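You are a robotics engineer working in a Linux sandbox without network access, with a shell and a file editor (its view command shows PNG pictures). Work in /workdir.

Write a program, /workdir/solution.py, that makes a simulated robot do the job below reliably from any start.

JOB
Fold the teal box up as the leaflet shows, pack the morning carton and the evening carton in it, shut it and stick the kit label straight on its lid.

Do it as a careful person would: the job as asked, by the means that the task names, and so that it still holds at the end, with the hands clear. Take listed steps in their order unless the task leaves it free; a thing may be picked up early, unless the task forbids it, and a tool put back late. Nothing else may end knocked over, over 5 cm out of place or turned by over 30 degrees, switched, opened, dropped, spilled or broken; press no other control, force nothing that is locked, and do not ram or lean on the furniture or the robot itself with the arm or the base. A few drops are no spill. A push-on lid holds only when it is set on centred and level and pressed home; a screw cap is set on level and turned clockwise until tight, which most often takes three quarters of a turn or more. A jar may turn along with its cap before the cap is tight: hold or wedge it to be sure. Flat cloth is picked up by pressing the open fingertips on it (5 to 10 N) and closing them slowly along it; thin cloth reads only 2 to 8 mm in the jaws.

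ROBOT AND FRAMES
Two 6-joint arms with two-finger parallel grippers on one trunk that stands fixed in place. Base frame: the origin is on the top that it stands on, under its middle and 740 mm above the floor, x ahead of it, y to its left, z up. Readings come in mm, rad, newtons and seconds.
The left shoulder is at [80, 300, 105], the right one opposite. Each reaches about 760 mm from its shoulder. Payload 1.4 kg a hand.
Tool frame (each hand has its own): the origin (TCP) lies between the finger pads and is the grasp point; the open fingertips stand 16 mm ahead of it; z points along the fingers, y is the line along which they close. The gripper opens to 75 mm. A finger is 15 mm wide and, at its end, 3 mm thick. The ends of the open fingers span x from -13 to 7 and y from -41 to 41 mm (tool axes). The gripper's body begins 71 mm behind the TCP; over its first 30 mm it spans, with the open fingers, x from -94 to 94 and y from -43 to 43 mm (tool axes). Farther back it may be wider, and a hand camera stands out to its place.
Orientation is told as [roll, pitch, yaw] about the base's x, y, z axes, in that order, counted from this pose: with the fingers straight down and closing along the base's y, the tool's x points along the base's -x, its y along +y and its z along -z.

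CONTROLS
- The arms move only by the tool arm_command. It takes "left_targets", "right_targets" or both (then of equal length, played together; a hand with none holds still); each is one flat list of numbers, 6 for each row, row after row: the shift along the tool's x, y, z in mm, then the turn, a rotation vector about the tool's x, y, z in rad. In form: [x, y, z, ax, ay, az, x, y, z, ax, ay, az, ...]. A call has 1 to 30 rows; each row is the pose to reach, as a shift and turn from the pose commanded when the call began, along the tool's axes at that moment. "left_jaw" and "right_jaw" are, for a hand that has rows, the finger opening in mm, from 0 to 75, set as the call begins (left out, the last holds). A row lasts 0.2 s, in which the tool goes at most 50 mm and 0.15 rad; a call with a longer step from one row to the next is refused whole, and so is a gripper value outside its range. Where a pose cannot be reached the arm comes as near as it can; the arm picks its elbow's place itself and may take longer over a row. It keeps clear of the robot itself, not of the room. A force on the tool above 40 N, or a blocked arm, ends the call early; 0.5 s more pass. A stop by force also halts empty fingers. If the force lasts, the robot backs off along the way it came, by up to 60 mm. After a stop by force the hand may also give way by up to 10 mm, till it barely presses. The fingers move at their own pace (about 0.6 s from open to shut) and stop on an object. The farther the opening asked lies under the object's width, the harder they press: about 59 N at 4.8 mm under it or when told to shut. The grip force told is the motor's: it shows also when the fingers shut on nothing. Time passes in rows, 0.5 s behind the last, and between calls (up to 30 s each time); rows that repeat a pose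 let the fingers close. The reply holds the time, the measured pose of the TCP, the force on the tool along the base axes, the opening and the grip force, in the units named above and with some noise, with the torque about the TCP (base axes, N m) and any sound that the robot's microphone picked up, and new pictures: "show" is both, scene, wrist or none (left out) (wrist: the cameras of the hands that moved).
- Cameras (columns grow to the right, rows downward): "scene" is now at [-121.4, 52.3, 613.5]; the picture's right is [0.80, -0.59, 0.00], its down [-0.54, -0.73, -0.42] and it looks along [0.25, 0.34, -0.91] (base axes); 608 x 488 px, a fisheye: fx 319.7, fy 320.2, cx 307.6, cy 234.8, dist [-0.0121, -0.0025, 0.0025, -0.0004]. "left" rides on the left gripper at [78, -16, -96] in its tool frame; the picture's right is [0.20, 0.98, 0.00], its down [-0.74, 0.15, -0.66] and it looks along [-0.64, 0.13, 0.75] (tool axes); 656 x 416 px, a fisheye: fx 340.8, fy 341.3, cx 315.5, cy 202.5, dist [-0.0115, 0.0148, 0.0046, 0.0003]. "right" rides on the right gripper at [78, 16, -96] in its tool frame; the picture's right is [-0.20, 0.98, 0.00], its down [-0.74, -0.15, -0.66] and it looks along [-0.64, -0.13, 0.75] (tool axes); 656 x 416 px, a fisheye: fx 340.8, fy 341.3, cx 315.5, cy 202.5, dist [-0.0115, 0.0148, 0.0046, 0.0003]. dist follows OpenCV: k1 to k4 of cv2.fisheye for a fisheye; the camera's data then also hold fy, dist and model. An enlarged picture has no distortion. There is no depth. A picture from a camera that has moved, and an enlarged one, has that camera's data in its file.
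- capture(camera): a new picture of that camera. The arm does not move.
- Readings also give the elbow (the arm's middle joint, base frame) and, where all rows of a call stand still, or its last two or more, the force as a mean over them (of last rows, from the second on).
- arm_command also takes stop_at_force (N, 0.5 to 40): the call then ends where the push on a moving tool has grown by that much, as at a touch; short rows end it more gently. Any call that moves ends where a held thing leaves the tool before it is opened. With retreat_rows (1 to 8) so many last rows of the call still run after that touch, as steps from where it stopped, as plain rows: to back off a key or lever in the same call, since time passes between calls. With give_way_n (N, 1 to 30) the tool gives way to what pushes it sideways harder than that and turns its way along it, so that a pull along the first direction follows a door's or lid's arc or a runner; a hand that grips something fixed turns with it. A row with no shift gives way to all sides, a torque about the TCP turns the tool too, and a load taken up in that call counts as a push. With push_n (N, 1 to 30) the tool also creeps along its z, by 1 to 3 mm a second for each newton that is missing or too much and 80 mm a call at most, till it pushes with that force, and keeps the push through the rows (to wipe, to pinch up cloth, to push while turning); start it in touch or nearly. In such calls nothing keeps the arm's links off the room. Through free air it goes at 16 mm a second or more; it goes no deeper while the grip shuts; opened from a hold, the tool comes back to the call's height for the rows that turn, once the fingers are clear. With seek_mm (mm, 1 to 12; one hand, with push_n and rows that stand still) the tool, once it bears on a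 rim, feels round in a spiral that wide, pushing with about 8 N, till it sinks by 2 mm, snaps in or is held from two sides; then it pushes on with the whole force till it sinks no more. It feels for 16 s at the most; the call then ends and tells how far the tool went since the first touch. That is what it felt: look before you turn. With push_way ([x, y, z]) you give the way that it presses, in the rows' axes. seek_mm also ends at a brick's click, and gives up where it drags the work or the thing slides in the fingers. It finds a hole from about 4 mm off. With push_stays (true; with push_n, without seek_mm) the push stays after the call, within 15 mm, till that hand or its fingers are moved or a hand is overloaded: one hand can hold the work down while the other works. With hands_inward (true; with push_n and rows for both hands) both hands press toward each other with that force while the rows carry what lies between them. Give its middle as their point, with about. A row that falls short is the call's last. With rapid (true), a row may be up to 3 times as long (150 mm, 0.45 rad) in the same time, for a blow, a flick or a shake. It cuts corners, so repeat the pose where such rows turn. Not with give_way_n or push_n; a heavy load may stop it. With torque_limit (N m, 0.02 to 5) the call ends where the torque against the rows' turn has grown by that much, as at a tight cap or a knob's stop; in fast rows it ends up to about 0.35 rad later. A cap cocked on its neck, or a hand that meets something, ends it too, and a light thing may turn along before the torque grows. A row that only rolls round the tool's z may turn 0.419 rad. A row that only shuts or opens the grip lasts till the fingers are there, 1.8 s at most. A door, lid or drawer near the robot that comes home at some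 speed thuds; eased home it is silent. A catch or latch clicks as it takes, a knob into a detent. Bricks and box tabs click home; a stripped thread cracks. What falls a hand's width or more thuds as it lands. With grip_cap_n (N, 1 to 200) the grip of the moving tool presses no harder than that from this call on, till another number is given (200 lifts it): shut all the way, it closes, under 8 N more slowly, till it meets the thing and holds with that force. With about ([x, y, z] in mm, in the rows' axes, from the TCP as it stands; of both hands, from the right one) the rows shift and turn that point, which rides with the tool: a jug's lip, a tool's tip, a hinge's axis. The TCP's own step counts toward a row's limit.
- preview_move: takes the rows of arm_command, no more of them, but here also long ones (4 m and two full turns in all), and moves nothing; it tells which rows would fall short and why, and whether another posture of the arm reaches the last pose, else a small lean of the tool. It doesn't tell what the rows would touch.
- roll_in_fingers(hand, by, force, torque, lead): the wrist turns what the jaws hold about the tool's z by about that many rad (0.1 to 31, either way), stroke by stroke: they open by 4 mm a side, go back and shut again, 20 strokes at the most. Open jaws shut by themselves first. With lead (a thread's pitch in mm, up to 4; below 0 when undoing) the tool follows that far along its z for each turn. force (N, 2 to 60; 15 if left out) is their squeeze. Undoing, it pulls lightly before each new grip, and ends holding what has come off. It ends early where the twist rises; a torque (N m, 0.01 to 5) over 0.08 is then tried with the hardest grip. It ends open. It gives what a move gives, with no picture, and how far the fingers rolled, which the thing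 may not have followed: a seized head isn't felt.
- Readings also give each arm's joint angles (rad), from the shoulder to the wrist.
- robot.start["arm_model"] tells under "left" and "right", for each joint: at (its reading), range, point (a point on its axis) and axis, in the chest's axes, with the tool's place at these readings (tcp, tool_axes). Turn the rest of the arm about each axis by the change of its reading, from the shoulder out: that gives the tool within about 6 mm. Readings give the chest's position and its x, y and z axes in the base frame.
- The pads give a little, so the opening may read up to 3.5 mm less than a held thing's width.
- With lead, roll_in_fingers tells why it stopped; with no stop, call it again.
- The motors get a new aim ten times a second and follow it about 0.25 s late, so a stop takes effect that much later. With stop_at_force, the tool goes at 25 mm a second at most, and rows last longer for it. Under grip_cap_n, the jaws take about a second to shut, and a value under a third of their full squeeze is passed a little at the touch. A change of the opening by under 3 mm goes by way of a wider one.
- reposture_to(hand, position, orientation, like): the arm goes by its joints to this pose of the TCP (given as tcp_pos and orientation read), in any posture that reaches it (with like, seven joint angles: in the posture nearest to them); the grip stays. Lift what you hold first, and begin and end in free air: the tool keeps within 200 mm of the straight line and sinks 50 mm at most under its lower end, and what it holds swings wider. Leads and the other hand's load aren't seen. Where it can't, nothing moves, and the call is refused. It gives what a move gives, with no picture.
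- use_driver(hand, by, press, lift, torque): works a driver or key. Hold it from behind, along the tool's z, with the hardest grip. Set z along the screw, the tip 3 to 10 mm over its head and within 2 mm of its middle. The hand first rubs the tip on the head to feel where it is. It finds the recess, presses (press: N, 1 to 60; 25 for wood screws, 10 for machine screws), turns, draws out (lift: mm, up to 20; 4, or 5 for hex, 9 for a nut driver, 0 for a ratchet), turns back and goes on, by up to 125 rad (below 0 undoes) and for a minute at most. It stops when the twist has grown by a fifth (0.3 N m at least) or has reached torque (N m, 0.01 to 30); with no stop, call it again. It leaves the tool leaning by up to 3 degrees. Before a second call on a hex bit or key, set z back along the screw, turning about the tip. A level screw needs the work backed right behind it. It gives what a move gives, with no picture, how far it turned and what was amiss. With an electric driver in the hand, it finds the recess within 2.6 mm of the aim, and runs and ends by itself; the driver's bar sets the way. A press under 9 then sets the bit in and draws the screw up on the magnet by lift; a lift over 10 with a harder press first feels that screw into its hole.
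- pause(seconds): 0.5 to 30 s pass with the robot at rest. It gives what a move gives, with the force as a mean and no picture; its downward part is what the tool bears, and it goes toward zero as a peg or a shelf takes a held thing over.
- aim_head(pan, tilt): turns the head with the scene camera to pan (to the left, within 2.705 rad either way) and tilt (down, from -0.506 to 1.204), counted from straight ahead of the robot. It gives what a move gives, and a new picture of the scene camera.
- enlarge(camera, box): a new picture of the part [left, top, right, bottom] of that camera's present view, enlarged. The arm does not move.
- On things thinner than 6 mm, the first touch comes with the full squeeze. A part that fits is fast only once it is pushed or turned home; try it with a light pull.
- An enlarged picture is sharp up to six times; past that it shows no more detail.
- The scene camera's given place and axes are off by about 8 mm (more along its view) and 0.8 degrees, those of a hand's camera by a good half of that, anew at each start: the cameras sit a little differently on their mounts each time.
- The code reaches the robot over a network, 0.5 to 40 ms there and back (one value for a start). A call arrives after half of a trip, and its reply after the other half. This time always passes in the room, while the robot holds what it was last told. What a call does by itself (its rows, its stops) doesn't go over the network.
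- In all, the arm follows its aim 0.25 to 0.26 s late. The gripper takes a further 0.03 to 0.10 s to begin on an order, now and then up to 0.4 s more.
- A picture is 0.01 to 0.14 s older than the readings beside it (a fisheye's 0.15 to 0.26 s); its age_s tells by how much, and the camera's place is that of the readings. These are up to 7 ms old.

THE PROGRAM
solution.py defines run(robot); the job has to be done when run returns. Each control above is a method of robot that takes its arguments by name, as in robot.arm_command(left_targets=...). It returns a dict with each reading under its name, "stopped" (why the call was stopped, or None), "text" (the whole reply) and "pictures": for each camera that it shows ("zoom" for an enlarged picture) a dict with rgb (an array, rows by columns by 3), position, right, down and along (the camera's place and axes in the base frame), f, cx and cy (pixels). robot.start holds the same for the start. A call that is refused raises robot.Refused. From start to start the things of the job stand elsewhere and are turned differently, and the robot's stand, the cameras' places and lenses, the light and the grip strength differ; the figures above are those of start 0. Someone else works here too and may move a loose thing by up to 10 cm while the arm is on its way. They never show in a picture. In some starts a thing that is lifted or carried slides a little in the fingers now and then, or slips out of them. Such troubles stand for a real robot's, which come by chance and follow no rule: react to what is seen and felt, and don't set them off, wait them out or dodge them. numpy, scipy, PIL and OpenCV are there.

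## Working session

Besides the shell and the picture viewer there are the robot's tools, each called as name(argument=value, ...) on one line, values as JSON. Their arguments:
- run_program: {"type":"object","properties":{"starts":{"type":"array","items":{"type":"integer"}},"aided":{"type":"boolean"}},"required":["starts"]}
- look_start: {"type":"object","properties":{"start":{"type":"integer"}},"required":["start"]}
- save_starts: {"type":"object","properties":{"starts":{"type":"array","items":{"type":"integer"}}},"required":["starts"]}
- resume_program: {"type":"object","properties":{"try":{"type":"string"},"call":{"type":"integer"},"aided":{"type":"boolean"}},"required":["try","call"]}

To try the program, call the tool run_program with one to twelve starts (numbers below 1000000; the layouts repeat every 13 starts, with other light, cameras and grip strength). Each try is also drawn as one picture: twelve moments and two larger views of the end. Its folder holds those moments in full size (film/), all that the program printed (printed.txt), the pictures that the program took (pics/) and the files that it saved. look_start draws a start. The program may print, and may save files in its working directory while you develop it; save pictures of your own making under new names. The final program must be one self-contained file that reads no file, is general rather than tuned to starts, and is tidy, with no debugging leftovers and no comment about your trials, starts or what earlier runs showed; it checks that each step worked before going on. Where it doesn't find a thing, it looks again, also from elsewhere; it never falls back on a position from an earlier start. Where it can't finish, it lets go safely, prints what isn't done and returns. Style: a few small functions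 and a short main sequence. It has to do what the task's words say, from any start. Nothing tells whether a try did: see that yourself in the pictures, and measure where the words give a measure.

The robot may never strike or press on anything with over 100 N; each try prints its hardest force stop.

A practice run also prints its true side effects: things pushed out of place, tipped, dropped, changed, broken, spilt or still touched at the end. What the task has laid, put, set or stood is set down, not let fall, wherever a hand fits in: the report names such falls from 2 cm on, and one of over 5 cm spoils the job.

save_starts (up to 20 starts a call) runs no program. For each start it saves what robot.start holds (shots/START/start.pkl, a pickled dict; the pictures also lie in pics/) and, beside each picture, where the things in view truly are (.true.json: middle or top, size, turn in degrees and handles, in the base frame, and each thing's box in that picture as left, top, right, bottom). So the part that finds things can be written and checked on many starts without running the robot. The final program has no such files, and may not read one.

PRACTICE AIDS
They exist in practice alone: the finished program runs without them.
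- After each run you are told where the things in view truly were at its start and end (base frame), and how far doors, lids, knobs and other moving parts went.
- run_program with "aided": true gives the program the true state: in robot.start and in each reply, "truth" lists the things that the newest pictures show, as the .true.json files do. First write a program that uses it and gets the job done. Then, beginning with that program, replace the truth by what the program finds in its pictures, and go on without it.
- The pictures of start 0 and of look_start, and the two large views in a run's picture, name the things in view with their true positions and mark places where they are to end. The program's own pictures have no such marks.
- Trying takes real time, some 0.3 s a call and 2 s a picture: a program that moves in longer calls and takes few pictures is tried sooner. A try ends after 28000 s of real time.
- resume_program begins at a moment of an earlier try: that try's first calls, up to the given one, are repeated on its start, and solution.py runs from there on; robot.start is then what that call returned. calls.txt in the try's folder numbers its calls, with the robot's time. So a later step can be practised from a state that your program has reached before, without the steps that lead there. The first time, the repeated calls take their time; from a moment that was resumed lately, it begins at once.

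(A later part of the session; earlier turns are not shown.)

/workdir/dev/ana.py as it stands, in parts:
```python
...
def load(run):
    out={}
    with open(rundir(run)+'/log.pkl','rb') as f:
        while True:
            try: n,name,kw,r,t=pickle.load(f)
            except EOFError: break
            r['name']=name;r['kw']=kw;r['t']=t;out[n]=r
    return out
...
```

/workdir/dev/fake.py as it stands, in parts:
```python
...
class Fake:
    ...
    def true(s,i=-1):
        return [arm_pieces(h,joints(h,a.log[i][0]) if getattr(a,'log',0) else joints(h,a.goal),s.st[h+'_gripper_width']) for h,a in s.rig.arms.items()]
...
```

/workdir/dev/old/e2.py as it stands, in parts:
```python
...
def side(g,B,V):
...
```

```bash
cd /workdir/dev; for f in e4.py e6.py e7.py lab.py main.py fake.py tf.py use.sh show.py t7.py t6.py geo.py; do echo "#### $f"; cat $f; done; cat ../solution.py
```

```text
#### e4.py
from fold import *
from lab import *
def release_front(arm):
    arm.move(on_front(arm,78,force=6),on_front(arm,66,force=3),on_front(arm,66));arm.move(on_front(arm,66), jaw=30, rest=2);arm.move(on_front(arm,66, above=50));arm.rig.folds['front']=64;note(arm.rig,'let go')
def ears2(rig):
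    worker, holder = rig.arms["left"], rig.arms["right"]
    release_front(worker);worker.park();grip_front(holder);locate(rig);rig.folds['back']=65
    fold_ear(worker, "front", lambda a: (21, 0, 90))
    fold_ear(worker, "back", lambda a: (42, 30, np.interp(a, [70, 130], [0, 80])), 158)
def rising(arm,angle, force=0, shifted=(0, 0, 0)):
    where = (88.2, -26, 1.5) + 104 * ray(X, Z, angle) + shifted
    return arm.at(where, (np.interp(angle, [20, 90], [42, 10]), angle / 3.5, (angle - 96) / 4), TIP, force * ray(X, Z, angle + 90))
def raise_side(rig):
    arm,holder=rig.arms['right'],rig.arms['left']
    holder.park();release_front(arm);arm.park();grip_front(holder);locate(rig)
    arm.travel(rising(arm,10, shifted=32 * X + 50 * Z), jaw=1)
    holder.move(on_front(holder), on_front(holder, 72), on_front(holder, 72, lifted=55), step=12)
    arm.move(rising(arm,10, shifted=32 * X), rising(arm,10), step=14)
    rig.together(lambda a: [rising(arm,20, 0.7)] if a is arm else [on_front(holder, 72), on_front(holder, 72, force=5)], step=9)
    note(rig,'down',arm,holder)
    arm.move(*[rising(arm,angle, 0.9) for angle in range(30,95,10)])
    holder.move(on_front(holder, force=8),rest=15);note(rig,'up',arm)
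    arm.move(*[rising(arm,angle) for angle in range(80,35,-10)],rising(arm,40,shifted=30*X+30*Z));note(rig,'raised')
    rig.folds['right outer']=48
    locate(rig);rig.folds['back']=65
BLADE=(-9.4,-6.5,-11.3)
def paddle(rig):
    arm,holder=rig.arms['right'],rig.arms['left']
    def on_ears(angle,push=(0,0,0),above=0): return holder.at((86,35,1.5+above)+57*ray(Y,Z,angle),(62,30,0),BLADE,push)
    release_front(holder);holder.park();locate(rig);grip_front(arm);locate(rig)
    start=rig.folds['back']+32
    holder.travel(on_ears(start,above=30),jaw=1)
    holder.move(on_ears(start,above=6),on_ears(start),on_ears(start,-4*Z),step=6);note(rig,'landed',holder,point=BLADE)
    holder.move(*[on_ears(a,(0,0.015*(a-90),-5)) for a in np.linspace(start,126,8)],rest=1);note(rig,'dragged',holder,point=BLADE);rig.folds['back']=90
    holder.move(on_ears(128,(0,-1,-6)),on_ears(128,(0,0,-14)),rest=1);note(rig,'pressed',holder,point=BLADE)
    arm.move(on_front(arm));arm.move(on_front(arm),jaw=30,rest=2);arm.move(on_front(arm,above=50));note(rig,'left',holder,point=BLADE)
    zoom(rig,(-80,0,40),50)
def roll(rig):
    arm,holder=rig.arms['right'],rig.arms['left']
    def rolling(angle, force=0, jaw=0):
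        where = (88, -8, 60.6) + 46 * ray(X, Z, angle) - 4 * ray(X, Z, angle + 90)
        return arm.at(where, (12, 28, 0), (0.5, jaw / 2, 16), force * ray(X, Z, angle + 90)-0.3*X)
    def closing(depth,lean,jaw,force=1.5,down=0):
        return arm.at((89.7+depth*np.tan(np.radians(max(0,-lean-2))),-8,60.6-depth),(lean,28,0),(0.5,-jaw/2,16),-force*X-down*Z)
    arm.travel(rising(arm,40,shifted=30*X+30*Z),jaw=1)
    arm.move(*[rising(arm,angle, 0.7) for angle in range(40,95,10)]);note(rig,'risen',arm)
    arm.move(*[rolling(a,1.4) for a in range(95,150,6)]);note(rig,'150',arm)
    arm.move(rolling(155,1.4,20),rolling(160,1.4,45),*[rolling(a,1.4,60) for a in range(165,190,4)],jaw=60);note(rig,'189',arm,point=(.5,30,16))
    rig.folds.update({'right outer':90,'right top':90})
    arm.move(closing(13,12,46),jaw=46,rest=2);note(rig,'46',arm,point=(.5,-23,16))
    def n(t): note(rig,t+f' g{rig.state["right_gripper_force"]}',arm)
    arm.move(closing(18,12,46),rest=2);n('18')
    rig.call('pause',seconds=9);n('held')
    rig.folds['right inner']=90
    arm.move(closing(26,4,46),closing(38,-3,46,1,4),step=8);n('38')
    arm.move(closing(46,-3,38,0.5,3),jaw=38);n('38')
    try: arm.move(closing(48,-2,26,0.5,2),closing(48,-2,14,0,2),jaw=0,grip_cap_n=22,rest=4)
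    except Trouble: pass
    n('shut')
    rig.call('pause',seconds=1);n('pause')
    for cap in (30,8):
        rig.call('arm_command',right_targets=[0.]*24,right_jaw=0,grip_cap_n=cap);n(f'cap {cap}')
    rig.call('arm_command',right_targets=[0.]*18,right_jaw=36,grip_cap_n=200);n('36')
def run(robot,upto=None): staged(robot,[('side1',ears2),('raise',raise_side),('paddle',paddle),('roll',roll),('end',0)],upto)
#### e6.py
from e4 import *
from e5 import roll
def on_side(arm,back=0,lifted=0,force=0,box=None):
    T,push=arm.at((85,12,26),(0,50,0),TIP,-force*Z,shift(z=lifted)@(arm.rig.box if box is None else box))
    return shift(z=back)@T,push
def clamp(rig):
    holder,arm=rig.arms['right'],rig.arms['left']
    rig.folds.update(back=85,front=90)
    holder.travel(on_side(holder,60),jaw=34)
    holder.move(on_side(holder),step=14)
    holder.move(on_side(holder),jaw=0,rest=5,grip_cap_n=45);note(rig,'clamped',holder)
    holder.move(on_side(holder,force=5))
    arm.move(arm.goal,shift(z=8)@arm.goal,shift(*rig.box[:3,:3]@[45*arm.side,-15,25])@arm.goal);note(rig,'left',arm)
    arm.park();locate(rig);zoom(rig)
def second(rig):
    holder,arm=rig.arms['right'],rig.arms['left']
    new=place(265,-60,np.radians(-103))
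    holder.move(on_side(holder),on_side(holder,lifted=20),on_side(holder,lifted=55,box=new),step=12);rig.box=new;note(rig,'carried',holder)
    arm.travel(rising(arm,10, shifted=40 * X + 50 * Z), jaw=1)
    arm.move(rising(arm,10, shifted=40 * X), rising(arm,10), step=14);note(rig,'under',arm);zoom(rig)
    rig.together(lambda a: [rising(arm,20, 0.7)] if a is arm else [on_side(holder), on_side(holder, force=6)], step=9)
    note(rig,'down',arm,holder)
    for r in ((30,40),(50,60),(70,80,90)):
        arm.move(*[rising(arm,angle, 0.9) for angle in r]);note(rig,f'up {r}',arm)
    zoom(rig)
    arm.move(*[rising(arm,angle) for angle in range(80,35,-10)],rising(arm,40,shifted=30*X+30*Z));note(rig,'raised')
    rig.folds['left outer']=40;locate(rig)
def roll2(rig):
    roll(rig,rig.arms['left']);rig.arms['left'].park();locate(rig);zoom(rig)
def run(robot,upto=None): staged(robot,[('clamp',clamp),('second',second),('roll2',roll2),('pack',0)],upto)
#### e7.py
from side import *
from lab import *
def again(rig):
    arm,holder=rig.arms['left'],rig.arms['right'];rig.folds.update({'left outer':52,'left top':53,'left inner':64})
    grip_side(holder);locate(rig);roll_over(arm);seat_tab(arm);arm.park();release_side(holder);holder.park();locate(rig);zoom(rig)
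def run(robot,upto=None): staged(robot,[('pack',again),('pack2',0)],upto)
#### lab.py
"""development helpers"""
import pickle, os, re, numpy as np
from rig import *
from rig0 import Rec
np.set_printoptions(precision=1,suppress=True,linewidth=200)
LONG={'front wall':'front','back wall':'back','tuck flap':'tuck','outer wall':'outer','wall top':'top','inner wall':'inner','lid wing':'wing'}
def pname(n):
    n=n.replace('teal box ','')
    for a,b in LONG.items(): n=n.replace(a,b)
    return n
def short(n): return n if n in ('lid','tuck') else n[0].upper() if ' ' not in n else n[0]+''.join(w[0] for w in n.split()[1:]).upper()
def angles(r): return {pname(t['name']):t['now'] for t in r.get('truth',[]) if 'now' in t and t['name'].startswith('teal')}
def thing(r,name='teal box'): return ([t for t in r.get('truth',[]) if t['name']==name]+[None])[0]
def tplace(t): return place(*t['centre'][:2],np.radians(t['yaw']))
def tline(r):
    b=thing(r)
    return (f"box{[int(v) for v in b['centre']]}{b['yaw']:.0f}/{b['tilt']} ".replace(', ',',') if b else '')+' '.join(f'{short(k)}{v:.0f}' for k,v in sorted(angles(r).items()) if abs(v)>1.5)
def fmt(v): return '('+' '.join(f'{x:.1f}' for x in v)+')'
NO=lambda:int(re.search(r'start(\d+)',os.getcwd()).group(1))
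def note(rig,tag,*arms,point=TIP,box=False):
    o=''
    for a in arms:
        m=np.array([a.side,1,1]);I=inverse(rig.box);w=a.where(point)
        o+=f'{a.hand[0]}:{fmt(w)} e{fmt(w-m*carry(I@a.goal,m[[1,0,2]]*point))} F{fmt(m*(I[:3,:3]@a.felt))} w{a.width:.1f} '
    if box: o+=f'B{fmt(place_of(rig.box)*[1,1,57.3])} '+' '.join(f'{short(k)}{v:.0f}' for k,v in sorted(rig.folds.items()))+' |'
    print(f'[{rig.robot.n}]',tag,o,tline(rig.state),*rig.robot.__dict__.pop('heard',[]),file=rig.out,flush=True)
    if hasattr(rig.robot,'report'): rig.robot.report(tag)
EDGE=[350,305,320,320,0,315,0,300,315,322,367,0,320]
def survey(rig):
    import json
    no=NO()%13;T={t['name']:t for t in json.load(open(f'/workdir/shots/{no}/pics/000_scene.true.json'))['things']}
    LAB={4:(243,-424,-94),11:(185,-477,-90)};MORE={6:{},9:{}}
    lab=tplace(T['kit label']) if 'kit label' in T else place(*LAB[no][:2],np.radians(LAB[no][2]))
    rig.things={'feeder':lab@shift(y=40),**{n:tplace(T[n+' carton']) for n in ('morning','evening') if n+' carton' in T}}
    rig.edge,rig.wall_ahead,rig.wall_behind=(EDGE[no],2000,-135) if EDGE[no] else (600,405,-2000)
    if rig.box is None:
        rig.box=tplace(T['teal box'])
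        for a in rig.arms.values(): a.park()
    if not rig.fake:
        head(rig);rig.box=getattr(rig,'gauge',np.eye(4))@tplace(thing(rig.state))
    note(rig,'survey',box=True)
def head(rig): rig.scene=View(rig.call('aim_head',pan=float(np.arctan2(rig.box[1,3],400)),tilt=1.05)['pictures']['scene'])
def zoom(rig,p=(0,0,30),half=90):
    if rig.fake: return
    u,v=rig.scene.pixels(carry(rig.box,p));u=np.clip(u,half,608-half);v=np.clip(v,half,488-half)
    return View(rig.robot.enlarge(camera='scene',box=[int(u-half),int(v-half),int(u+half),int(v+half)])['pictures']['zoom'])
class Lab(Rig):
    def __init__(s,robot):
        s.fake=hasattr(type(robot),'report')
        super().__init__(robot if s.fake else Rec(robot)); s.out=open('out.txt','w');s.stage=0
        if s.fake: robot.rig=s
        if robot.start['clock']>0.5:
            d=pickle.load(open(f'/workdir/dev/saves/{NO()}_{robot.start["clock"]:.1f}.pkl','rb'));s.robot.n=d.pop('n')
            for h,a in d.pop('arms').items(): s.arms[h].__dict__.update(a);s.arms[h].hear(robot.start)
            s.__dict__.update(d)
    def save(s,name):
        if s.fake: return
        d={k:v for k,v in s.__dict__.items() if k not in ('robot','state','arms','out')};d['n']=s.robot.n
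        d['arms']={h:{k:v for k,v in a.__dict__.items() if k!='rig'} for h,a in s.arms.items()}
        pickle.dump(d,open(f'{s.state["clock"]:.1f}.save','wb'));print(f'=== call {s.robot.n} t={s.state["clock"]} next: {name}',file=s.out,flush=True)
def staged(robot,stages,upto=None):
    rig=Lab(robot);names=[n for n,_ in stages];first=names.index(rig.stage) if rig.stage else 0
    if rig.fake: stages=[s for s in stages if s[0] not in os.environ.get('SKIP','').split(',')]
    for name,f in stages[first:]:
        rig.stage=name;rig.save(name)
        if name==upto: break
        try: f(rig)
        except Exception as e:
            if rig.fake: raise
            import traceback;print('FAILED',repr(e)[:200],[f'{t.name}:{t.lineno}' for t in traceback.extract_tb(e.__traceback__)[1:]],file=rig.out,flush=True);note(rig,'then',*rig.arms.values());rig.stage='fail';rig.save('fail');break
    return rig
#### main.py
from fold import *
from lab import *
import lay
def cal(rig):
    survey(rig);B=rig.box
    if rig.fake:
        if not os.environ.get('LAY'): rig.box=working_place(rig);return
        Arm.look=lambda a:None;lay.sight_blank=lay.sight_fingertips=lambda *a:None;lay.fit_errors=lambda s,t,B:({h:ERROR_MEAN for h in SIDE},B,0)
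    calibrate(rig);rig.gauge=rig.box@inverse(B)
def run(robot,upto=None):
    staged(robot,[('cal',cal),('lay',lay_out),('back',bend_back),('front1',bend_front),('back2',raise_back),('ears',ears),('side1',side1),('end',lambda r:0)],upto)
#### fake.py
"""kinematic stand-in for the robot: python3 fake.py MOD STARTS [FROM] ; reports limits, steps and near misses per note()"""
import sys,os,pickle,importlib,numpy as np
from geo import *
FIX=[('table',np.eye(4),blk((-300,900),(-900,900),(-50,0))),('pole',np.eye(4),cyl((0,0,0),(0,0,600),22)),('polefoot',np.eye(4),cyl((0,0,0),(0,0,40),50))]+[(n,shift(60,y),cyl((0,0,0),(0,0,100),42)) for n,y in (('footL',300),('footR',-300))]
SHAPE={'feeder':blk((-60,60),(-59,59),(0,75)),'morning':blk((-46,46),(-22,22),(0,17)),'evening':blk((-46,46),(-22,22),(0,17))}
D=Dist(FIX+[(n,np.eye(4),v) for n,v in SHAPE.items()])
BOX=int(os.environ.get('BOX',0));DRAW=os.environ.get('DRAW','').split(',');IMS=[]
class Refused(Exception): pass
class Fake:
    Refused=Refused
    def __init__(s,no):
        s.start=pickle.load(open(f'/workdir/shots/{no%13}/start.pkl','rb'));s.st=dict(s.start);s.T={h:rpy_pose(s.st[h+'_tcp_pos'],s.st[h+'_orientation']) for h in SIDE};s.n=0;s.t=0;s.bad={};s.no=no
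    def flag(s,k,v): s.bad[k]=min(v,s.bad.get(k,99))
    def pieces(s): return [arm_pieces(h,joints(h,s.T[h]),s.st[h+'_gripper_width']) for h in SIDE]
    def report(s,tag):
        if s.bad: print(f'{s.no} [{s.n}] {tag}:',', '.join(f'{k} {v:.2g}' for k,v in sorted(s.bad.items(),key=lambda x:x[1])[:7]))
        s.bad={}
        if any(d and tag.startswith(d) for d in DRAW):
            B=s.rig.box;ps=s.true()[0]+s.true()[1]+box_pieces(B,s.rig.folds)+s.things()+FIX[1:]
            for e in ((60,-330,420),(0,420,330)):
                im=draw(ps,eye(carry(B,e),carry(B,[0,0,60])),f=520)[0];cv2.putText(im,tag,(4,14),0,.5,(200,0,0));IMS.append(im)
    def things(s): return [(n,T,SHAPE[n]) for n,T in s.rig.things.items() if n in SHAPE]
    def true(s,i=-1):
        return [arm_pieces(h,joints(h,a.log[i][0]) if getattr(a,'log',0) else joints(h,a.goal),s.st[h+'_gripper_width']) for h,a in s.rig.arms.items()]
    def set(s,h,T):
        s.T[h]=T;s.st=dict(s.st);T=forward(h,s.rig.arms[h].wanted);s.st[h+'_tcp_pos']=T[:3,3];s.st[h+'_orientation']=pose_rpy(T)
    def reposture_to(s,hand,position,orientation):
        s.n+=1;s.t+=1.3;s.set(hand,rpy_pose(position,orientation));return s.st
    def arm_command(s,**k):
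        s.n+=1;n=max(len(k.get(h+'_targets',[])) for h in SIDE)//6
        for h in SIDE:
            if h+'_jaw' in k: s.st[h+'_gripper_width']=k[h+'_jaw']
        for i in range(n):
            P=s.true(i)
            for d,a,b in D.near(*P,5)[:1]: s.flag('ARMS '+a[:3]+'/'+b[:3],d)
            C=[arm_pieces(h,joints(h,s.T[h]@from_row(np.array(k[h+'_targets'][6*i:6*i+6])) if h+'_targets' in k else s.T[h]),s.st[h+'_gripper_width']) for h in SIDE]
            for d,a,b in D.near(*C,2)[:1]: s.flag('GUARD '+a[:3]+'/'+b[:3],d)
            for h,p in zip(SIDE,P):
                if h+'_targets' not in k: continue
                T=s.rig.arms[h].log[i][0];m=margin(h,T)
                if m<.06: q=joints(h,T);s.flag(f'LIMIT {h} J{1+np.minimum(q-LOW,HIGH-q).argmin()}',m)
                for d,a,b in D.near(p[3:],FIX+s.things()+p[:1],8):
                    if not (b=='table' and a[1]=='f' and a[3] in '01'): s.flag(a[:4]+'/'+b,d)
                if BOX:
                    for d,a,b in D.near(p[3:],box_pieces(s.rig.box,s.rig.folds),2):
                        if not (a[1]=='f' and a[3]=='0' and BOX==1): s.flag(a[:3]+'/'+b,d)
        for h in SIDE:
            if h+'_targets' in k:
                P=[s.T[h]@from_row(r) for r in np.reshape(k[h+'_targets'],(-1,6))]
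                for a,b in zip([s.T[h]]+P,P):
                    r=to_row(inverse(a)@b)
                    if np.linalg.norm(r[:3])>50 or np.linalg.norm(r[3:])>.15: s.flag('STEP '+h,-np.linalg.norm(r[3:]))
                s.set(h,P[-1]);s.rig.arms[h].log=None
        s.t+=.2*n+.5;return s.st
    def pause(s,seconds): s.n+=1;s.t+=seconds;return s.st
    def aim_head(s,**k): s.n+=1;return s.st
    def capture(s,**k): s.n+=1;return s.st
    def enlarge(s,**k): s.n+=1;return dict(s.st,pictures={'zoom':s.start['pictures']['scene']})
if __name__=='__main__':
    import rig
    rows=rig.Arm.rows
    def logged(a,path): a.log=path;return rows(a,path)
    rig.Arm.rows=logged
    m=importlib.import_module(sys.argv[1])
    for no in (range(13) if sys.argv[2]=='all' else map(int,sys.argv[2].split(','))):
        os.makedirs(f'/tmp/fake_start{no}',exist_ok=True);os.chdir(f'/tmp/fake_start{no}')
        f=Fake(no)
        try: m.run(f,*sys.argv[3:4])
        except rig.Trouble as e: print('TROUBLE',e)
        f.report('end');print(no,'calls',f.n,'time',round(f.t),'box',place_of(f.rig.box))
    if IMS:
        from mont import mont;mont(IMS,4,400)
#### tf.py
"""fake-run wrapper: TF='mod:f1,f2' FOLDS='{...}' python3 fake.py tf 10"""
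from fold import *
from lab import *
import importlib
def run(robot,upto=None):
    m,fs=os.environ['TF'].split(':');m=importlib.import_module(m)
    def start(rig):
        survey(rig);rig.box=place(*eval(os.environ.get('AT','(253,0,-90)'))*np.array([1,1,np.pi/180]));rig.folds=eval(os.environ.get('FOLDS','{}'))
        if os.environ.get('GRIP'): grip_front(rig.arms[os.environ['GRIP']])
    staged(robot,[('start',start)]+[(f,getattr(m,f)) for f in fs.split(',')])
#### use.sh
#!/bin/sh
# use.sh MOD [UPTO]: points solution.py at dev/MOD.py and gathers the saved stages
printf 'import sys; sys.path.insert(0,"/workdir/dev")\nimport %s\ndef run(robot): %s.run(robot,"%s")\n' $1 $1 $2 > /workdir/solution.py
for f in /workdir/runs/*/*.save; do [ -f $f ] && cp -u $f /workdir/dev/saves/$(echo $f | sed 's/.*start\([0-9]*\)[^/]*\/\(.*\).save/\1_\2.pkl/'); done; true
#### show.py
"""show.py RUN COLS WIDTH calls... : pictures of these calls from the run's log -> pics/m.png"""
from ana import *
L=load(sys.argv[1]);ims=[]
for a in sys.argv[4:] or [n for n in L if L[n]['name'] in ('enlarge','capture')]:
    n=int(a);im=lp(L[n])['rgb'].copy();w=int(sys.argv[3]);im=cv2.resize(im,(w,im.shape[0]*w//im.shape[1]),interpolation=cv2.INTER_AREA);cv2.putText(im,str(n),(3,14),0,.5,(255,255,0));ims.append(im)
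mont(ims,int(sys.argv[2]),int(sys.argv[3]))
#### t7.py
from fake import *
from side import *
from lab import *
os.makedirs('/tmp/fake_start10',exist_ok=True);os.chdir('/tmp/fake_start10')
rig=Lab(Fake(10));H,W=rig.arms['right'],rig.arms['left']
def tuck(arm,K,out,spin,L=0):
    P=panel_frames({'back':85,'lid':L,'tuck':K})['tuck']@shift(0,210,1.5)@turn('x',-np.pi/2)
    return arm.at((55,0,28),(out,0,spin),TIP,box=rig.box@P)[0]
for out,spin in ((50,90),(65,90),(80,90),(50,-90),(75,-90)):
  print(out,spin)
  for y in (-200,-100,0,100,200):
    o=''
    for yaw in (-120,-105,-90,-75,-60):
        rig.box=place(255,y,np.radians(yaw));Ks=np.arange(0,131,10);m=[W.room(tuck(W,K,out,spin))>5 for K in Ks]
        o+=' | '+''.join('#' if v else '.' for v in m)+('H' if H.room(on_side(H)[0])>2 else ' ')
    print(f'{y:4d}',o)
#### t6.py
from fake import *
from fold import *
from lab import *
from e4 import rising
from mont import mont
os.makedirs('/tmp/fake_start10',exist_ok=True);os.chdir('/tmp/fake_start10')
rig=Lab(Fake(10));W=rig.arms['left'];rig.box=place(264,-59,np.radians(-102.6))
F={'front':85,'back':85,'right outer':90,'right top':90,'right inner':90,'left front ear':85,'left back ear':85,'right front ear':90,'right back ear':90,'left top':9,'left inner':8}
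ims=[]
for a in (40,50,60,70,80,90):
    T=rising(W,a)[0];p=arm_pieces('left',joints('left',T),0)
    for O in range(41,95):
        F['left outer']=O;n=D.near(p,box_pieces(rig.box,F),12)
        if not n or n[0][0]>0: break
    print(a,O,n[:4])
    for e in ((-110,-400,90),(-400,0,200)): ims.append(draw(p+box_pieces(rig.box,F),eye(carry(rig.box,e),carry(rig.box,[-110,0,70])),f=700)[0])
mont(ims[:8],4,380)
#### geo.py
"""convex-piece model of the arms and the box, a z-buffer renderer and distances"""
import numpy as np, cv2, mujoco
from scipy.spatial import ConvexHull
from box import *
def blk(x,y,z): return np.array([(a,b,c) for a in x for b in y for c in z],float)
def cyl(a,b,r,n=14):
    a,b=np.array(a,float),np.array(b,float);d=unit(b-a);u=unit(np.cross(d,[.3,.5,.8]));v=np.cross(d,u)
    return np.array([e+r*(np.cos(t)*u+np.sin(t)*v) for e in (a,b) for t in np.arange(n)*2*np.pi/n])
SEC=[(16,-5,5.8,0,1.8),(-11,-30,6,0.6,6.6),(-32,-50,6.3,2,15),(-48,-72,6.5,3,21.5),(-58,-94,6.6,3.5,25),(-66,-95,6.6,3.5,25)]
FINGER=[np.array([(x,y,z) for z,x0,x1,y0,y1 in SEC[i:i+2] for x in (x0,x1) for y in (y0,y1)],float) for i in range(5)]
def parts(h):
    s=SIDE[h];c=np.array([78.3,-16.3*s,-96.8]);C=aim(c,[-.642,.134*s,.755],[.204*s,.979,0])
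    return {0:[('upper',np.r_[cyl((0,-32,0),(0,32,0),33),cyl((0,-32,264),(0,32,264),33)])],
     1:[('elbow',np.r_[cyl((0,-46,0),(0,46,0),34),blk((40,70),(-42,42),(35,85))]),('fore',np.r_[blk((70,),(-27,27),(35,85)),cyl((245,-34,60),(245,34,60),31)])],
     2:[('w4',blk((-10,45),(-36,36),(-10,60))),('m5',cyl((74,0,33),(74,0,92),31))],
     3:[('m6',cyl((-32,0,0),(34,0,0),31))],
     4:[('motor',cyl((-44,0,-150),(-44,0,-88),29)),('plate',blk((-95,6.5),(-43,43),(-90,-66))),('lump',blk((-93,-73),(-15,15),(-112,-90))),('stalk',cyl((-18,-4*s,-126),(80,-17*s,-114),6,6)),('cam',carry(C,blk((-12,12),(-12,12),(-26,-2))))]}
def arm_pieces(h,q,w):
    F=links(h,q);o=[(h[0].upper()+n,F[i],v) for i,ps in PARTS[h].items() for n,v in ps]
    for s in (1,-1): o+=[(f"{h[0].upper()}f{'+-'[s<0]}{i}",F[4]@shift(y=s*w/2),v*[1,s,1]) for i,v in enumerate(FINGER)]
    return o
PARTS={h:parts(h) for h in SIDE}
PV={n:np.array([(x,y,z) for x,y in P[3] for z in (0,3)],float) for n,P in PANELS.items()}
def box_pieces(B,A): return [(n,B@F,PV[n]) for n,F in panel_frames(A).items()]
class Dist:
    def __init__(s,extra=()):
        ps=arm_pieces('left',np.ones(6),0)+arm_pieces('right',np.ones(6),0)+box_pieces(np.eye(4),{})+list(extra);s.id={p[0]:i for i,p in enumerate(ps)}
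        x='<mujoco><asset>'+''.join(f'<mesh name="m{i}" vertex="{" ".join(map(str,p[2].ravel()/100))}"/>' for i,p in enumerate(ps))+'</asset><worldbody>'+''.join(f'<body mocap="true"><geom type="mesh" mesh="m{i}"/></body>' for i in range(len(ps)))+'</worldbody></mujoco>'
        s.m=mujoco.MjModel.from_xml_string(x);s.d=mujoco.MjData(s.m)
    def put(s,ps):
        I=[s.id[p[0]] for p in ps];T=np.array([p[1] for p in ps]);s.d.mocap_pos[I]=T[:,:3,3]/100;s.d.mocap_quat[I]=Rotation.from_matrix(T[:,:3,:3]).as_quat()[:,[3,0,1,2]];return np.array(I)
    def near(s,a,b,far=30):
        I,J=s.put(a),s.put(b);mujoco.mj_kinematics(s.m,s.d);P,r=s.d.geom_xpos,s.m.geom_rbound;o=[]
        for i,j in zip(*np.nonzero(np.linalg.norm(P[I,None]-P[J],axis=2)-r[I,None]-r[J]<far/100)):
            d=mujoco.mj_geomDistance(s.m,s.d,I[i],J[j],far/100,None)*100
            if d<far-1e-6 and d!=0: o.append((round(d,1),a[i][0],b[j][0]))
        return sorted(o)
HULL={}
def draw(ps,C,size=(500,400),f=900,proj=None,bg=None):
    W,H=size;Z=np.zeros((H,W),np.float32);im=np.full((H,W,3),225,np.uint8) if bg is None else bg.copy();ID=np.zeros((H,W),np.int32);I=inverse(C)
    for k,(n,T,v) in enumerate(ps):
        if n not in HULL: hl=ConvexHull(v);HULL[n]=(hl.simplices,hl.equations[:,:3])
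        M=I@T;p=carry(M,v)
        if p[:,2].min()<15: continue
        uv=p[:,:2]/p[:,2:]*f+[W/2,H/2] if proj is None else proj(carry(T,v))
        col=np.array((60,190,180) if n in PANELS else (230,140,110) if n[0]=='L' else (130,140,240) if n[0]=='R' else (220,220,120))
        for t,N in zip(HULL[n][0],HULL[n][1]@M[:3,:3].T):
            if N@p[t[0]]>=0: continue
            q=uv[t];x0,y0=np.maximum(np.floor(q.min(0)).astype(int),0);x1,y1=np.minimum(np.ceil(q.max(0)).astype(int)+1,[W,H]);A=np.c_[q,np.ones(3)]
            if x1<=x0 or y1<=y0 or abs(np.linalg.det(A))<.5: continue
            m=np.zeros((y1-y0,x1-x0),np.uint8);cv2.fillConvexPoly(m,((q-[x0,y0])*16).astype(np.int32),1,8,4)
            c=np.linalg.solve(A,1/p[t,2]);z=np.minimum(c[0]*np.arange(x0,x1)+c[1]*np.arange(y0,y1)[:,None]+c[2],(1/p[t,2]).max());m=(m>0)&(z>Z[y0:y1,x0:x1])
            Z[y0:y1,x0:x1][m]=z[m];im[y0:y1,x0:x1][m]=col*(.45+.55*abs(N@unit([-.35,-.6,-.7])));ID[y0:y1,x0:x1][m]=k+1
    e=(ID!=np.roll(ID,1,0))|(ID!=np.roll(ID,1,1));im[e]=im[e]*.5
    return im,ID
def eye(p,at): z=unit(np.array(at,float)-p);return aim(p,z,np.cross(z,[0,0,1]) if abs(z[2])<.999 else [0,-1,0])
import sys; sys.path.insert(0,"/workdir/dev")
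import e7
def run(robot): e7.run(robot,"pack2")
```

```bash
cd /workdir
cat runs/050*/out.txt; ls runs/050*/ runs/050*/film; cat dev/rig0.py dev/ana.py dev/calls.py dev/mont.py
```

```text
=== call 305 t=681.8 next: pack
[309] clamped r:(86.1 12.9 24.8) e(1.1 0.9 -1.2) F(0.3 0.5 -8.2) w8.4  box[263,-58,2]-102/0 B85 F85 lBE88 lFE86 rBE90 rFE89 rI87 rO90 rT94
[310] located B(264.4 -61.1 -102.6) B85 F85 lBE88 lFE86 lI64 lO52 lT53 rBE90 rFE89 rI87 rO90 rT94 | box[263,-58,2]-102/0 B85 F85 lBE88 lFE86 rBE90 rFE89 rI87 rO90 rT94
[314] rolled l:(68.8 -8.0 45.6) e(1.6 0.0 -1.7) F(-1.2 -0.4 0.7) w46.6  box[262,-58,2]-102/0 F84 lBE89 lFE89 lI63 lO89 lT53 rBE90 rFE90 rI87 rO90 rT94
FAILED Slip('stopped in row 3 (left hand): the held thing left the tool; the commanded pose is now the measured one') ['again:5', 'seat_tab:72', 'move:128', 'play:221']
[318] then l:(84.2 -6.1 5.7) e(0.0 0.0 0.0) F(-0.0 0.0 0.0) w17.6 r:(86.1 11.3 23.6) e(0.0 0.0 0.0) F(0.0 0.0 0.0) w8.4  box[262,-59,2]-102/0 F84 lBE89 lFE89 lI99 lO90 lT80 rBE90 rFE90 rI87 rO90 rT94 <317:heard: click> <317:stopped in row 14 (left hand): the held thing left the tool; the commanded pose is now the measured one> <318:stopped in row 3 (left hand): the held thing left the tool; the commanded pose is now the measured one>
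=== call 318 t=716.0 next: fail
runs/050_start10/:
681.8.save
716.0.save
calls.txt
film
film.png
log.pkl
out.txt
pics
printed.txt
solution.py

runs/050_start10/film:
00_626s.png
01_626s.png
02_663s.png
03_663s.png
04_663s.png
05_663s.png
06_692s.png
07_692s.png
08_692s.png
09_692s.png
10_716s.png
11_716s.png
import re, cv2, pickle, time, numpy as np
from kin import *
np.set_printoptions(precision=2,suppress=True,linewidth=170)
class Rec:
    """wraps the robot and records every call"""
    def __init__(s,robot):
        s.r=robot; s.start=robot.start; s.Refused=robot.Refused; s.f=open('log.pkl','wb'); s.n=0; s.last=robot.start
        s.dump('start',{},robot.start)
    def dump(s,name,kw,r):
        r2=dict(r); r2['pictures']={c:{k:v for k,v in p.items() if k!='rgb'} for c,p in r.get('pictures',{}).items()}
        for c,p in r.get('pictures',{}).items(): r2['pictures'][c]['png']=cv2.imencode('.png',p['rgb'])[1]
        pickle.dump((s.n,name,kw,r2,time.time()),s.f); s.f.flush()
    def __getattr__(s,name):
        if name=='report': raise AttributeError
        def call(**kw):
            s.n+=1
            r=getattr(s.r,name)(**kw); s.dump(name,kw,r); s.last=r
            for l in r['text'].splitlines():
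                if name not in ('enlarge','capture') and not re.match(r'(left_|right_|chest|head pan|clock|stops so|\w+ joints allow|picture|truth)',l): s.__dict__.setdefault('heard',[]).append(f'<{s.n}:{l[:110]}>')
            return r
        return call
def project(p,P):
    d=(np.asarray(P,float)-p['position'])@np.array([p['right'],p['down'],p['along']]).T
    if p.get('model')=='fisheye':
        r=np.hypot(d[...,0],d[...,1]); th=np.arctan2(r,d[...,2]); k=p['dist']
        g=th*(1+k[0]*th**2+k[1]*th**4+k[2]*th**6+k[3]*th**8)/np.maximum(r,1e-9)
    else: g=1/d[...,2]
    return np.stack([p['cx']+p['f']*g*d[...,0],p['cy']+p.get('fy',p['f'])*g*d[...,1]],-1)
import sys,glob,pickle,json,numpy as np,cv2
sys.path.insert(0,'/workdir/dev')
from PIL import Image
from kin import *
from rig0 import project
from mont import mont
def rundir(run):
    a=str(run).split("_"); return sorted(glob.glob(f"/workdir/runs/{int(a[0]):03d}_"+(f"start{a[1]}" if len(a)>1 else "*")))[0]
def load(run):
    out={}
    with open(rundir(run)+'/log.pkl','rb') as f:
        while True:
            try: n,name,kw,r,t=pickle.load(f)
            except EOFError: break
            r['name']=name;r['kw']=kw;r['t']=t;out[n]=r
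    return out
def pic(run,n,cam=None):
    f=sorted(glob.glob(f'{rundir(run)}/pics/{n:03d}_{cam or "*"}.png'))[0]
    p=json.load(open(f[:-3]+'json'));p={k:(np.array(v) if isinstance(v,list) else v) for k,v in p.items()};p['rgb']=np.array(Image.open(f).convert('RGB'));return p
def tool(r,h): return rpy_pose(r[h+'_tcp_pos'],r[h+'_orientation'])
def ortho(p,T,xr,yr,s=3,grid=10):
    xs=np.arange(xr[0],xr[1],1/s);ys=np.arange(yr[1],yr[0],-1/s)
    X,Y=np.meshgrid(xs,ys);uv=project(p,carry(T,np.stack([X,Y,0*X],-1))).astype(np.float32)
    im=cv2.remap(p['rgb'],uv[...,0],uv[...,1],cv2.INTER_CUBIC)
    if grid:
        o=im.copy()
        for x in range(int(np.ceil(xr[0]/grid))*grid,xr[1],grid):
            u=int((x-xr[0])*s);cv2.line(o,(u,0),(u,len(ys)),(255,0,0) if x%(5*grid)==0 else (255,255,0),1)
        for y in range(int(np.ceil(yr[0]/grid))*grid,yr[1],grid):
            v=int((yr[1]-y)*s);cv2.line(o,(0,v),(len(xs),v),(255,0,0) if y%(5*grid)==0 else (255,255,0),1)
        im=cv2.addWeighted(im,.75,o,.25,0)
        for x in range(int(np.ceil(xr[0]/grid/5))*grid*5,xr[1],grid*5): cv2.putText(im,str(x),(int((x-xr[0])*s)+2,12),0,.4,(255,0,255))
        for y in range(int(np.ceil(yr[0]/grid/5))*grid*5,yr[1],grid*5): cv2.putText(im,str(y),(2,int((yr[1]-y)*s)-2),0,.4,(255,0,255))
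    return im

def lp(r,cam=None):
    c=cam or list(r['pictures'])[0]; p=dict(r['pictures'][c]); p['rgb']=cv2.imdecode(p['png'],1); return p
def truebox(r):
    t=[x for x in r['truth'] if x['name']=='teal box'][0]
    return shift(*t['centre'][:2],0)@turn('z',np.radians(t['yaw']))
"""calls.py RUN A B: truth and forces per call"""
from ana import *
from lab import tline
L=load(sys.argv[1])
for n in range(int(sys.argv[2]),int(sys.argv[3])+1):
    r=L[n]
    if 'left_force' in r: print(n,r['name'],r['clock'],*[f"{h[0]}:{np.round(r[h+'_tcp_pos'])} F{r[h+'_force']} w{r[h+'_gripper_width']}" for h in SIDE],tline(r),r['stopped'] or '')
import sys,glob,os
from PIL import Image,ImageDraw
def mont(files,cols=3,w=608,out='/workdir/pics/m.png'):
    ims=[Image.open(f).convert('RGB') if isinstance(f,str) else Image.fromarray(f) for f in files]
    ims=[i.resize((w,int(i.height*w/i.width)),Image.LANCZOS) for i in ims]
    rows=[ims[i:i+cols] for i in range(0,len(ims),cols)]
    W=Image.new('RGB',(w*min(cols,len(ims)),sum(max(i.height for i in r) for r in rows)));y=0;k=0
    for r in rows:
        for j,i in enumerate(r):
            if isinstance(files[k],str): ImageDraw.Draw(i).text((3,3),os.path.basename(files[k]),fill=(255,255,0))
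            W.paste(i,(j*w,y));k+=1
        y+=max(i.height for i in r)
    g=float(os.environ.get('G',1))
    if g!=1: W=W.point(lambda v:255*(v/255)**g)
    W.save(out)
if __name__=='__main__':
    run,cols,w=sys.argv[1:4]
    from ana import rundir; d=rundir(run)
    fs=[]
    for a in sys.argv[4:]:
        if '-' in a:
            lo,hi=a.split('-')
            for i in range(int(lo),int(hi)+1): fs+=sorted(glob.glob(f'{d}/pics/{i:03d}_*.png'))
        elif a.isdigit(): fs+=sorted(glob.glob(f'{d}/pics/{int(a):03d}_*.png'))
        else: fs+=sorted(glob.glob(f'{d}/{a}'))
    mont(fs,int(cols),int(w))
```

View /workdir/runs/050_start10/film/11_716s.png

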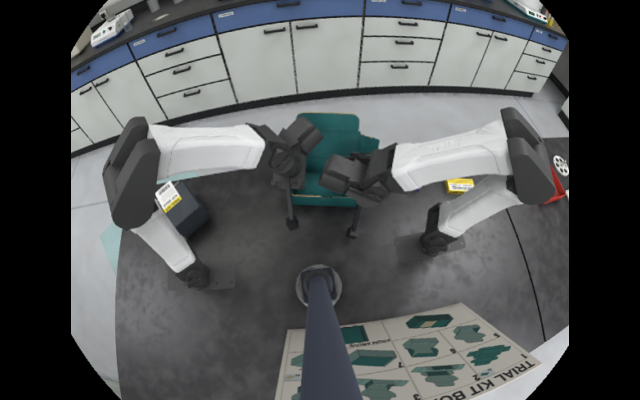

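View /workdir/start0/pics/000_scene.png

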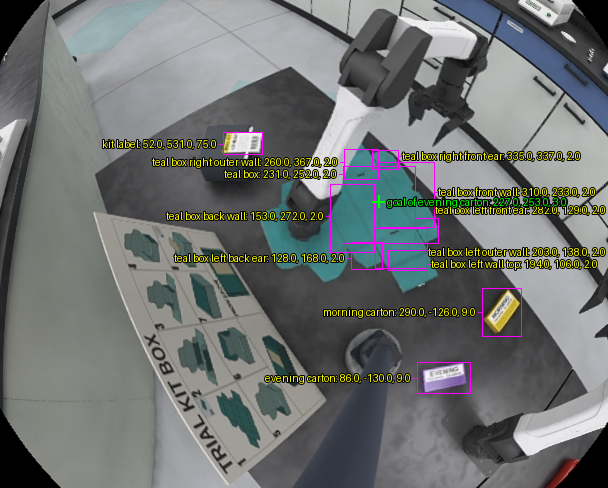

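```bash
cd /workdir; python3 -c "
import json
d=json.load(open('shots/10/pics/000_scene.true.json'))
print({k:v for k,v in d.items() if k!='things'})
for t in d['things']:
    if not t['name'].startswith('teal box '): print(t)
"; ls pics | head -50; ls shots
```

```text
{'time_s': 0.0}
{'name': 'teal box', 'centre': [262.0, -20.0, 2.0], 'size': [176.0, 103.0, 3.0], 'yaw': 93.0, 'tilt': 0, 'foot_top_z': [0.0, 3.0], 'box': [225, 306, 315, 371]}
{'name': 'morning carton', 'centre': [205.0, -449.0, 9.0], 'size': [92.0, 45.0, 17.0], 'yaw': 78.0, 'tilt': 0, 'foot_top_z': [0.0, 17.0], 'box': [455, 291, 469, 312]}
{'name': 'evening carton', 'centre': [261.0, -321.0, 9.0], 'size': [92.0, 45.0, 17.0], 'yaw': 141.0, 'tilt': 0, 'foot_top_z': [0.0, 17.0], 'box': [380, 281, 408, 322]}
{'name': 'kit label', 'centre': [266.0, 375.0, 75.0], 'size': [60.0, 85.0, 0.0], 'yaw': 127.0, 'tilt': 0, 'foot_top_z': [74.0, 76.0], 'box': [77, 329, 115, 375]}
{'name': 'label feeder', 'centre': [234.0, 351.0, 38.0], 'size': [120.0, 118.0, 75.0], 'yaw': 127.0, 'tilt': 0, 'foot_top_z': [0.0, 75.0], 'box': [88, 329, 154, 409]}
m.png
m1.png
m2.png
0
1
10
11
12
2
3
4
5
6
7
8
9
```

```bash
cd /workdir; grep -rho '"name": "[^"]*"' shots/*/pics/*.true.json | sort | uniq -c | sort -rn | head -40; grep -rl "box inside" --include=* . 2>/dev/null | head; python3 - <<'EOF'
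import json,glob
for no in range(13):
    T={}
    for f in glob.glob(f'/workdir/shots/{no}/pics/*.true.json'):
        for t in json.load(open(f))['things']: T[t['name']]=t
    print(no,[(n[:7],t['centre'][:2],t['yaw']) for n,t in T.items() if not n.startswith('teal box')])
EOF
```

```text
     39 "name": "teal box"
     39 "name": "teal box inside"
     39 "name": "morning carton"
     39 "name": "kit label"
     39 "name": "evening carton"
     36 "name": "teal box right outer wall"
     33 "name": "teal box right wall top"
     33 "name": "teal box right front ear"
     33 "name": "label feeder"
     30 "name": "teal box right inner wall"
     30 "name": "teal box left front ear"
     30 "name": "teal box front wall"
     30 "name": "teal box back wall"
     27 "name": "teal box right back ear"
     27 "name": "teal box left outer wall"
     24 "name": "teal box left wall top"
     24 "name": "teal box left inner wall"
     15 "name": "teal box lid"
     15 "name": "teal box left back ear"
     12 "name": "teal box right lid wing"
     12 "name": "teal box left lid wing"
      9 "name": "teal box tuck flap"
      9 "name": "box leaflet"
./shots/3/pics/000_scene.true.json
./shots/3/pics/000_right.true.json
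./shots/3/pics/000_left.true.json
./shots/8/pics/000_scene.true.json
./shots/8/pics/000_right.true.json
./shots/8/pics/000_left.true.json
./shots/5/pics/000_scene.true.json
./shots/5/pics/000_right.true.json
./shots/5/pics/000_left.true.json
./shots/9/pics/000_scene.true.json
0 [('morning', [290.0, -126.0], 3.0), ('evening', [86.0, -130.0], -33.0), ('kit lab', [52.0, 531.0], 52.0)]
1 [('morning', [187.0, -470.0], 18.0), ('evening', [65.0, -475.0], 57.0), ('kit lab', [228.0, 170.0], 94.0), ('label f', [188.0, 167.0], 94.0)]
2 [('morning', [29.0, -480.0], -102.0), ('evening', [181.0, -645.0], 31.0), ('kit lab', [186.0, 142.0], 117.0)]
3 [('morning', [224.0, -156.0], -128.0), ('evening', [43.0, -148.0], 5.0), ('kit lab', [146.0, 476.0], 88.0), ('label f', [106.0, 478.0], 88.0)]
4 [('morning', [34.0, 162.0], -162.0), ('evening', [225.0, 220.0], -73.0), ('kit lab', [243.0, -424.0], -94.0), ('label f', [283.0, -427.0], -94.0), ('box lea', [503.0, -2.0], -87.0)]
5 [('morning', [195.0, -190.0], 50.0), ('evening', [31.0, -116.0], -81.0), ('kit lab', [139.0, 497.0], 99.0), ('label f', [99.0, 490.0], 99.0)]
6 [('morning', [236.0, 274.0], 45.0), ('evening', [127.0, 210.0], 85.0), ('kit lab', [195.0, -466.0], -121.0), ('box lea', [506.0, -97.0], -88.0), ('label f', [229.0, -486.0], -121.0)]
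7 [('morning', [204.0, -224.0], -160.0), ('evening', [51.0, -125.0], -166.0), ('kit lab', [224.0, 475.0], 93.0), ('label f', [184.0, 472.0], 93.0)]
8 [('morning', [17.0, -433.0], -9.0), ('evening', [87.0, -522.0], 150.0), ('kit lab', [242.0, 86.0], 81.0), ('label f', [202.0, 92.0], 81.0)]
9 [('morning', [111.0, -463.0], -177.0), ('evening', [230.0, -484.0], 8.0), ('kit lab', [239.0, 150.0], 51.0), ('label f', [207.0, 176.0], 51.0)]
10 [('morning', [205.0, -449.0], 78.0), ('evening', [261.0, -321.0], 141.0), ('kit lab', [266.0, 375.0], 127.0), ('label f', [234.0, 351.0], 127.0)]
11 [('morning', [9.0, 159.0], -96.0), ('evening', [277.0, 137.0], 154.0), ('kit lab', [185.0, -477.0], -90.0), ('box lea', [454.0, -314.0], -103.0), ('label f', [225.0, -477.0], -90.0)]
12 [('morning', [244.0, -248.0], 177.0), ('evening', [140.0, -160.0], -37.0), ('kit lab', [170.0, 506.0], 116.0), ('label f', [134.0, 488.0], 116.0)]
```

```bash
cd /workdir; python3 - <<'EOF'
import json,glob
d=json.load(open('shots/10/pics/000_scene.true.json'))
for t in d['things']:
    if t['name'].startswith('teal box'): print(t)
import sys;sys.path.insert(0,'dev')
from ana import *
L=load(50)
for t in L[318]['truth']: print(t)
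EOF
```

```text
{'name': 'teal box', 'centre': [262.0, -20.0, 2.0], 'size': [176.0, 103.0, 3.0], 'yaw': 93.0, 'tilt': 0, 'foot_top_z': [0.0, 3.0], 'box': [225, 306, 315, 371]}
{'name': 'teal box inside', 'top': [258.0, -20.0, 3.0], 'size': [132.0, 76.0], 'yaw': 93.0}
{'name': 'teal box left inner wall', 'centre': [273.0, -202.0, 2.0], 'handles': [[274.0, -224.0, 2.0]], 'moves': 'turns', 'axis': [-1.0, -0.06, 0.0], 'pivot': [271.0, -174.0, 2.0], 'now': -0.0, 'shut_open': [90.0, 0.0], 'box': [326, 293, 366, 334]}
{'name': 'teal box left wall top', 'centre': [271.0, -170.0, 2.0], 'moves': 'turns', 'axis': [-1.0, -0.06, 0.0], 'pivot': [271.0, -167.0, 2.0], 'now': -0.0, 'shut_open': [90.0, 0.0], 'box': [324, 301, 343, 336]}
{'name': 'teal box left front ear', 'centre': [348.0, -122.0, 2.0], 'handles': [[345.0, -140.0, 2.0]], 'moves': 'turns', 'axis': [-1.0, -0.06, 0.0], 'pivot': [348.0, -100.0, 2.0], 'now': -0.0, 'shut_open': [90.0, 0.0], 'box': [291, 287, 316, 306]}
{'name': 'teal box right inner wall', 'centre': [251.0, 163.0, 2.0], 'handles': [[250.0, 184.0, 2.0]], 'moves': 'turns', 'axis': [1.0, 0.06, 0.0], 'pivot': [253.0, 134.0, 2.0], 'now': -0.0, 'shut_open': [90.0, 0.0], 'box': [175, 334, 207, 382]}
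{'name': 'teal box left outer wall', 'centre': [269.0, -138.0, 2.0], 'moves': 'turns', 'axis': [-1.0, -0.06, 0.0], 'pivot': [267.0, -108.0, 2.0], 'now': -0.0, 'shut_open': [90.0, 0.0], 'box': [299, 299, 341, 345]}
{'name': 'teal box right front ear', 'centre': [335.0, 92.0, 2.0], 'handles': [[330.0, 109.0, 2.0]], 'moves': 'turns', 'axis': [1.0, 0.06, 0.0], 'pivot': [338.0, 70.0, 2.0], 'now': -0.0, 'shut_open': [90.0, 0.0], 'box': [205, 308, 227, 333]}
{'name': 'teal box right wall top', 'centre': [253.0, 131.0, 2.0], 'moves': 'turns', 'axis': [1.0, 0.06, 0.0], 'pivot': [253.0, 127.0, 2.0], 'now': -0.0, 'shut_open': [90.0, 0.0], 'box': [199, 337, 209, 375]}
{'name': 'teal box right outer wall', 'centre': [255.0, 98.0, 2.0], 'moves': 'turns', 'axis': [1.0, 0.06, 0.0], 'pivot': [257.0, 68.0, 2.0], 'now': -0.0, 'shut_open': [90.0, 0.0], 'box': [201, 327, 237, 378]}
{'name': 'teal box left back ear', 'centre': [189.0, -132.0, 2.0], 'handles': [[194.0, -149.0, 2.0]], 'moves': 'turns', 'axis': [-1.0, -0.06, 0.0], 'pivot': [185.0, -109.0, 2.0], 'now': 0.0, 'shut_open': [90.0, 0.0], 'box': [314, 340, 342, 368]}
{'name': 'teal box front wall', 'centre': [342.0, -15.0, 2.0], 'moves': 'turns', 'axis': [0.06, -1.0, 0.0], 'pivot': [313.0, -17.0, 2.0], 'now': 0.0, 'shut_open': [90.0, 0.0], 'box': [222, 287, 298, 330]}
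{'name': 'teal box', 'centre': [262.0, -59.0, 2.0], 'size': [176.0, 103.0, 3.0], 'yaw': -102.0, 'tilt': 0, 'foot_top_z': [0.0, 3.0]}
{'name': 'morning carton', 'centre': [205.0, -449.0, 9.0], 'size': [92.0, 45.0, 17.0], 'yaw': 78.0, 'tilt': 0, 'foot_top_z': [0.0, 17.0]}
{'name': 'teal box inside', 'top': [266.0, -59.0, 3.0], 'size': [132.0, 76.0], 'yaw': -102.0}
{'name': 'evening carton', 'centre': [261.0, -321.0, 9.0], 'size': [92.0, 45.0, 17.0], 'yaw': 141.0, 'tilt': 0, 'foot_top_z': [0.0, 17.0]}
{'name': 'kit label', 'centre': [266.0, 375.0, 75.0], 'size': [60.0, 85.0, 0.0], 'yaw': 127.0, 'tilt': 0, 'foot_top_z': [74.0, 76.0]}
{'name': 'teal box right inner wall', 'centre': [246.0, -139.0, 31.0], 'handles': [[246.0, -139.0, 10.0]], 'moves': 'turns', 'axis': [-0.98, 0.2, 0.0], 'pivot': [246.0, -138.0, 60.0], 'now': 86.9, 'shut_open': [90.0, 0.0]}
{'name': 'teal box right outer wall', 'centre': [244.0, -145.0, 31.0], 'moves': 'turns', 'axis': [-0.98, 0.2, 0.0], 'pivot': [244.0, -145.0, 2.0], 'now': 90.0, 'shut_open': [90.0, 0.0]}
{'name': 'teal box left outer wall', 'centre': [281.0, 28.0, 31.0], 'moves': 'turns', 'axis': [0.98, -0.2, 0.0], 'pivot': [280.0, 28.0, 2.0], 'now': 89.5, 'shut_open': [90.0, 0.0]}
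{'name': 'teal box left inner wall', 'centre': [279.0, 21.0, 33.0], 'handles': [[279.0, 21.0, 12.0]], 'moves': 'turns', 'axis': [0.98, -0.2, 0.0], 'pivot': [279.0, 22.0, 62.0], 'now': 99.0, 'shut_open': [90.0, 0.0]}
{'name': 'teal box left front ear', 'centre': [249.0, 31.0, 32.0], 'handles': [[266.0, 28.0, 29.0]], 'moves': 'turns', 'axis': [0.09, -0.02, -1.0], 'pivot': [227.0, 36.0, 32.0], 'now': 89.4, 'shut_open': [90.0, 0.0]}
{'name': 'teal box right wall top', 'centre': [245.0, -142.0, 60.0], 'moves': 'turns', 'axis': [-0.98, 0.2, 0.0], 'pivot': [244.0, -145.0, 61.0], 'now': 93.6, 'shut_open': [90.0, 0.0]}
{'name': 'teal box right front ear', 'centre': [214.0, -135.0, 32.0], 'handles': [[231.0, -139.0, 29.0]], 'moves': 'turns', 'axis': [-0.09, 0.02, 1.0], 'pivot': [192.0, -131.0, 32.0], 'now': 89.5, 'shut_open': [90.0, 0.0]}
{'name': 'teal box right back ear', 'centre': [276.0, -148.0, 31.0], 'handles': [[259.0, -145.0, 29.0]], 'moves': 'turns', 'axis': [-0.08, 0.02, -1.0], 'pivot': [298.0, -153.0, 32.0], 'now': 89.5, 'shut_open': [90.0, 0.0]}
{'name': 'teal box left wall top', 'centre': [280.0, 25.0, 61.0], 'moves': 'turns', 'axis': [0.98, -0.2, 0.0], 'pivot': [281.0, 28.0, 61.0], 'now': 80.2, 'shut_open': [90.0, 0.0]}
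{'name': 'teal box left back ear', 'centre': [311.0, 18.0, 31.0], 'handles': [[294.0, 22.0, 29.0]], 'moves': 'turns', 'axis': [0.08, -0.02, 1.0], 'pivot': [333.0, 14.0, 32.0], 'now': 89.4, 'shut_open': [90.0, 0.0]}
{'name': 'teal box front wall', 'centre': [209.0, -47.0, 31.0], 'moves': 'turns', 'axis': [0.2, 0.98, 0.0], 'pivot': [212.0, -48.0, 2.0], 'now': 84.5, 'shut_open': [90.0, 0.0]}
```

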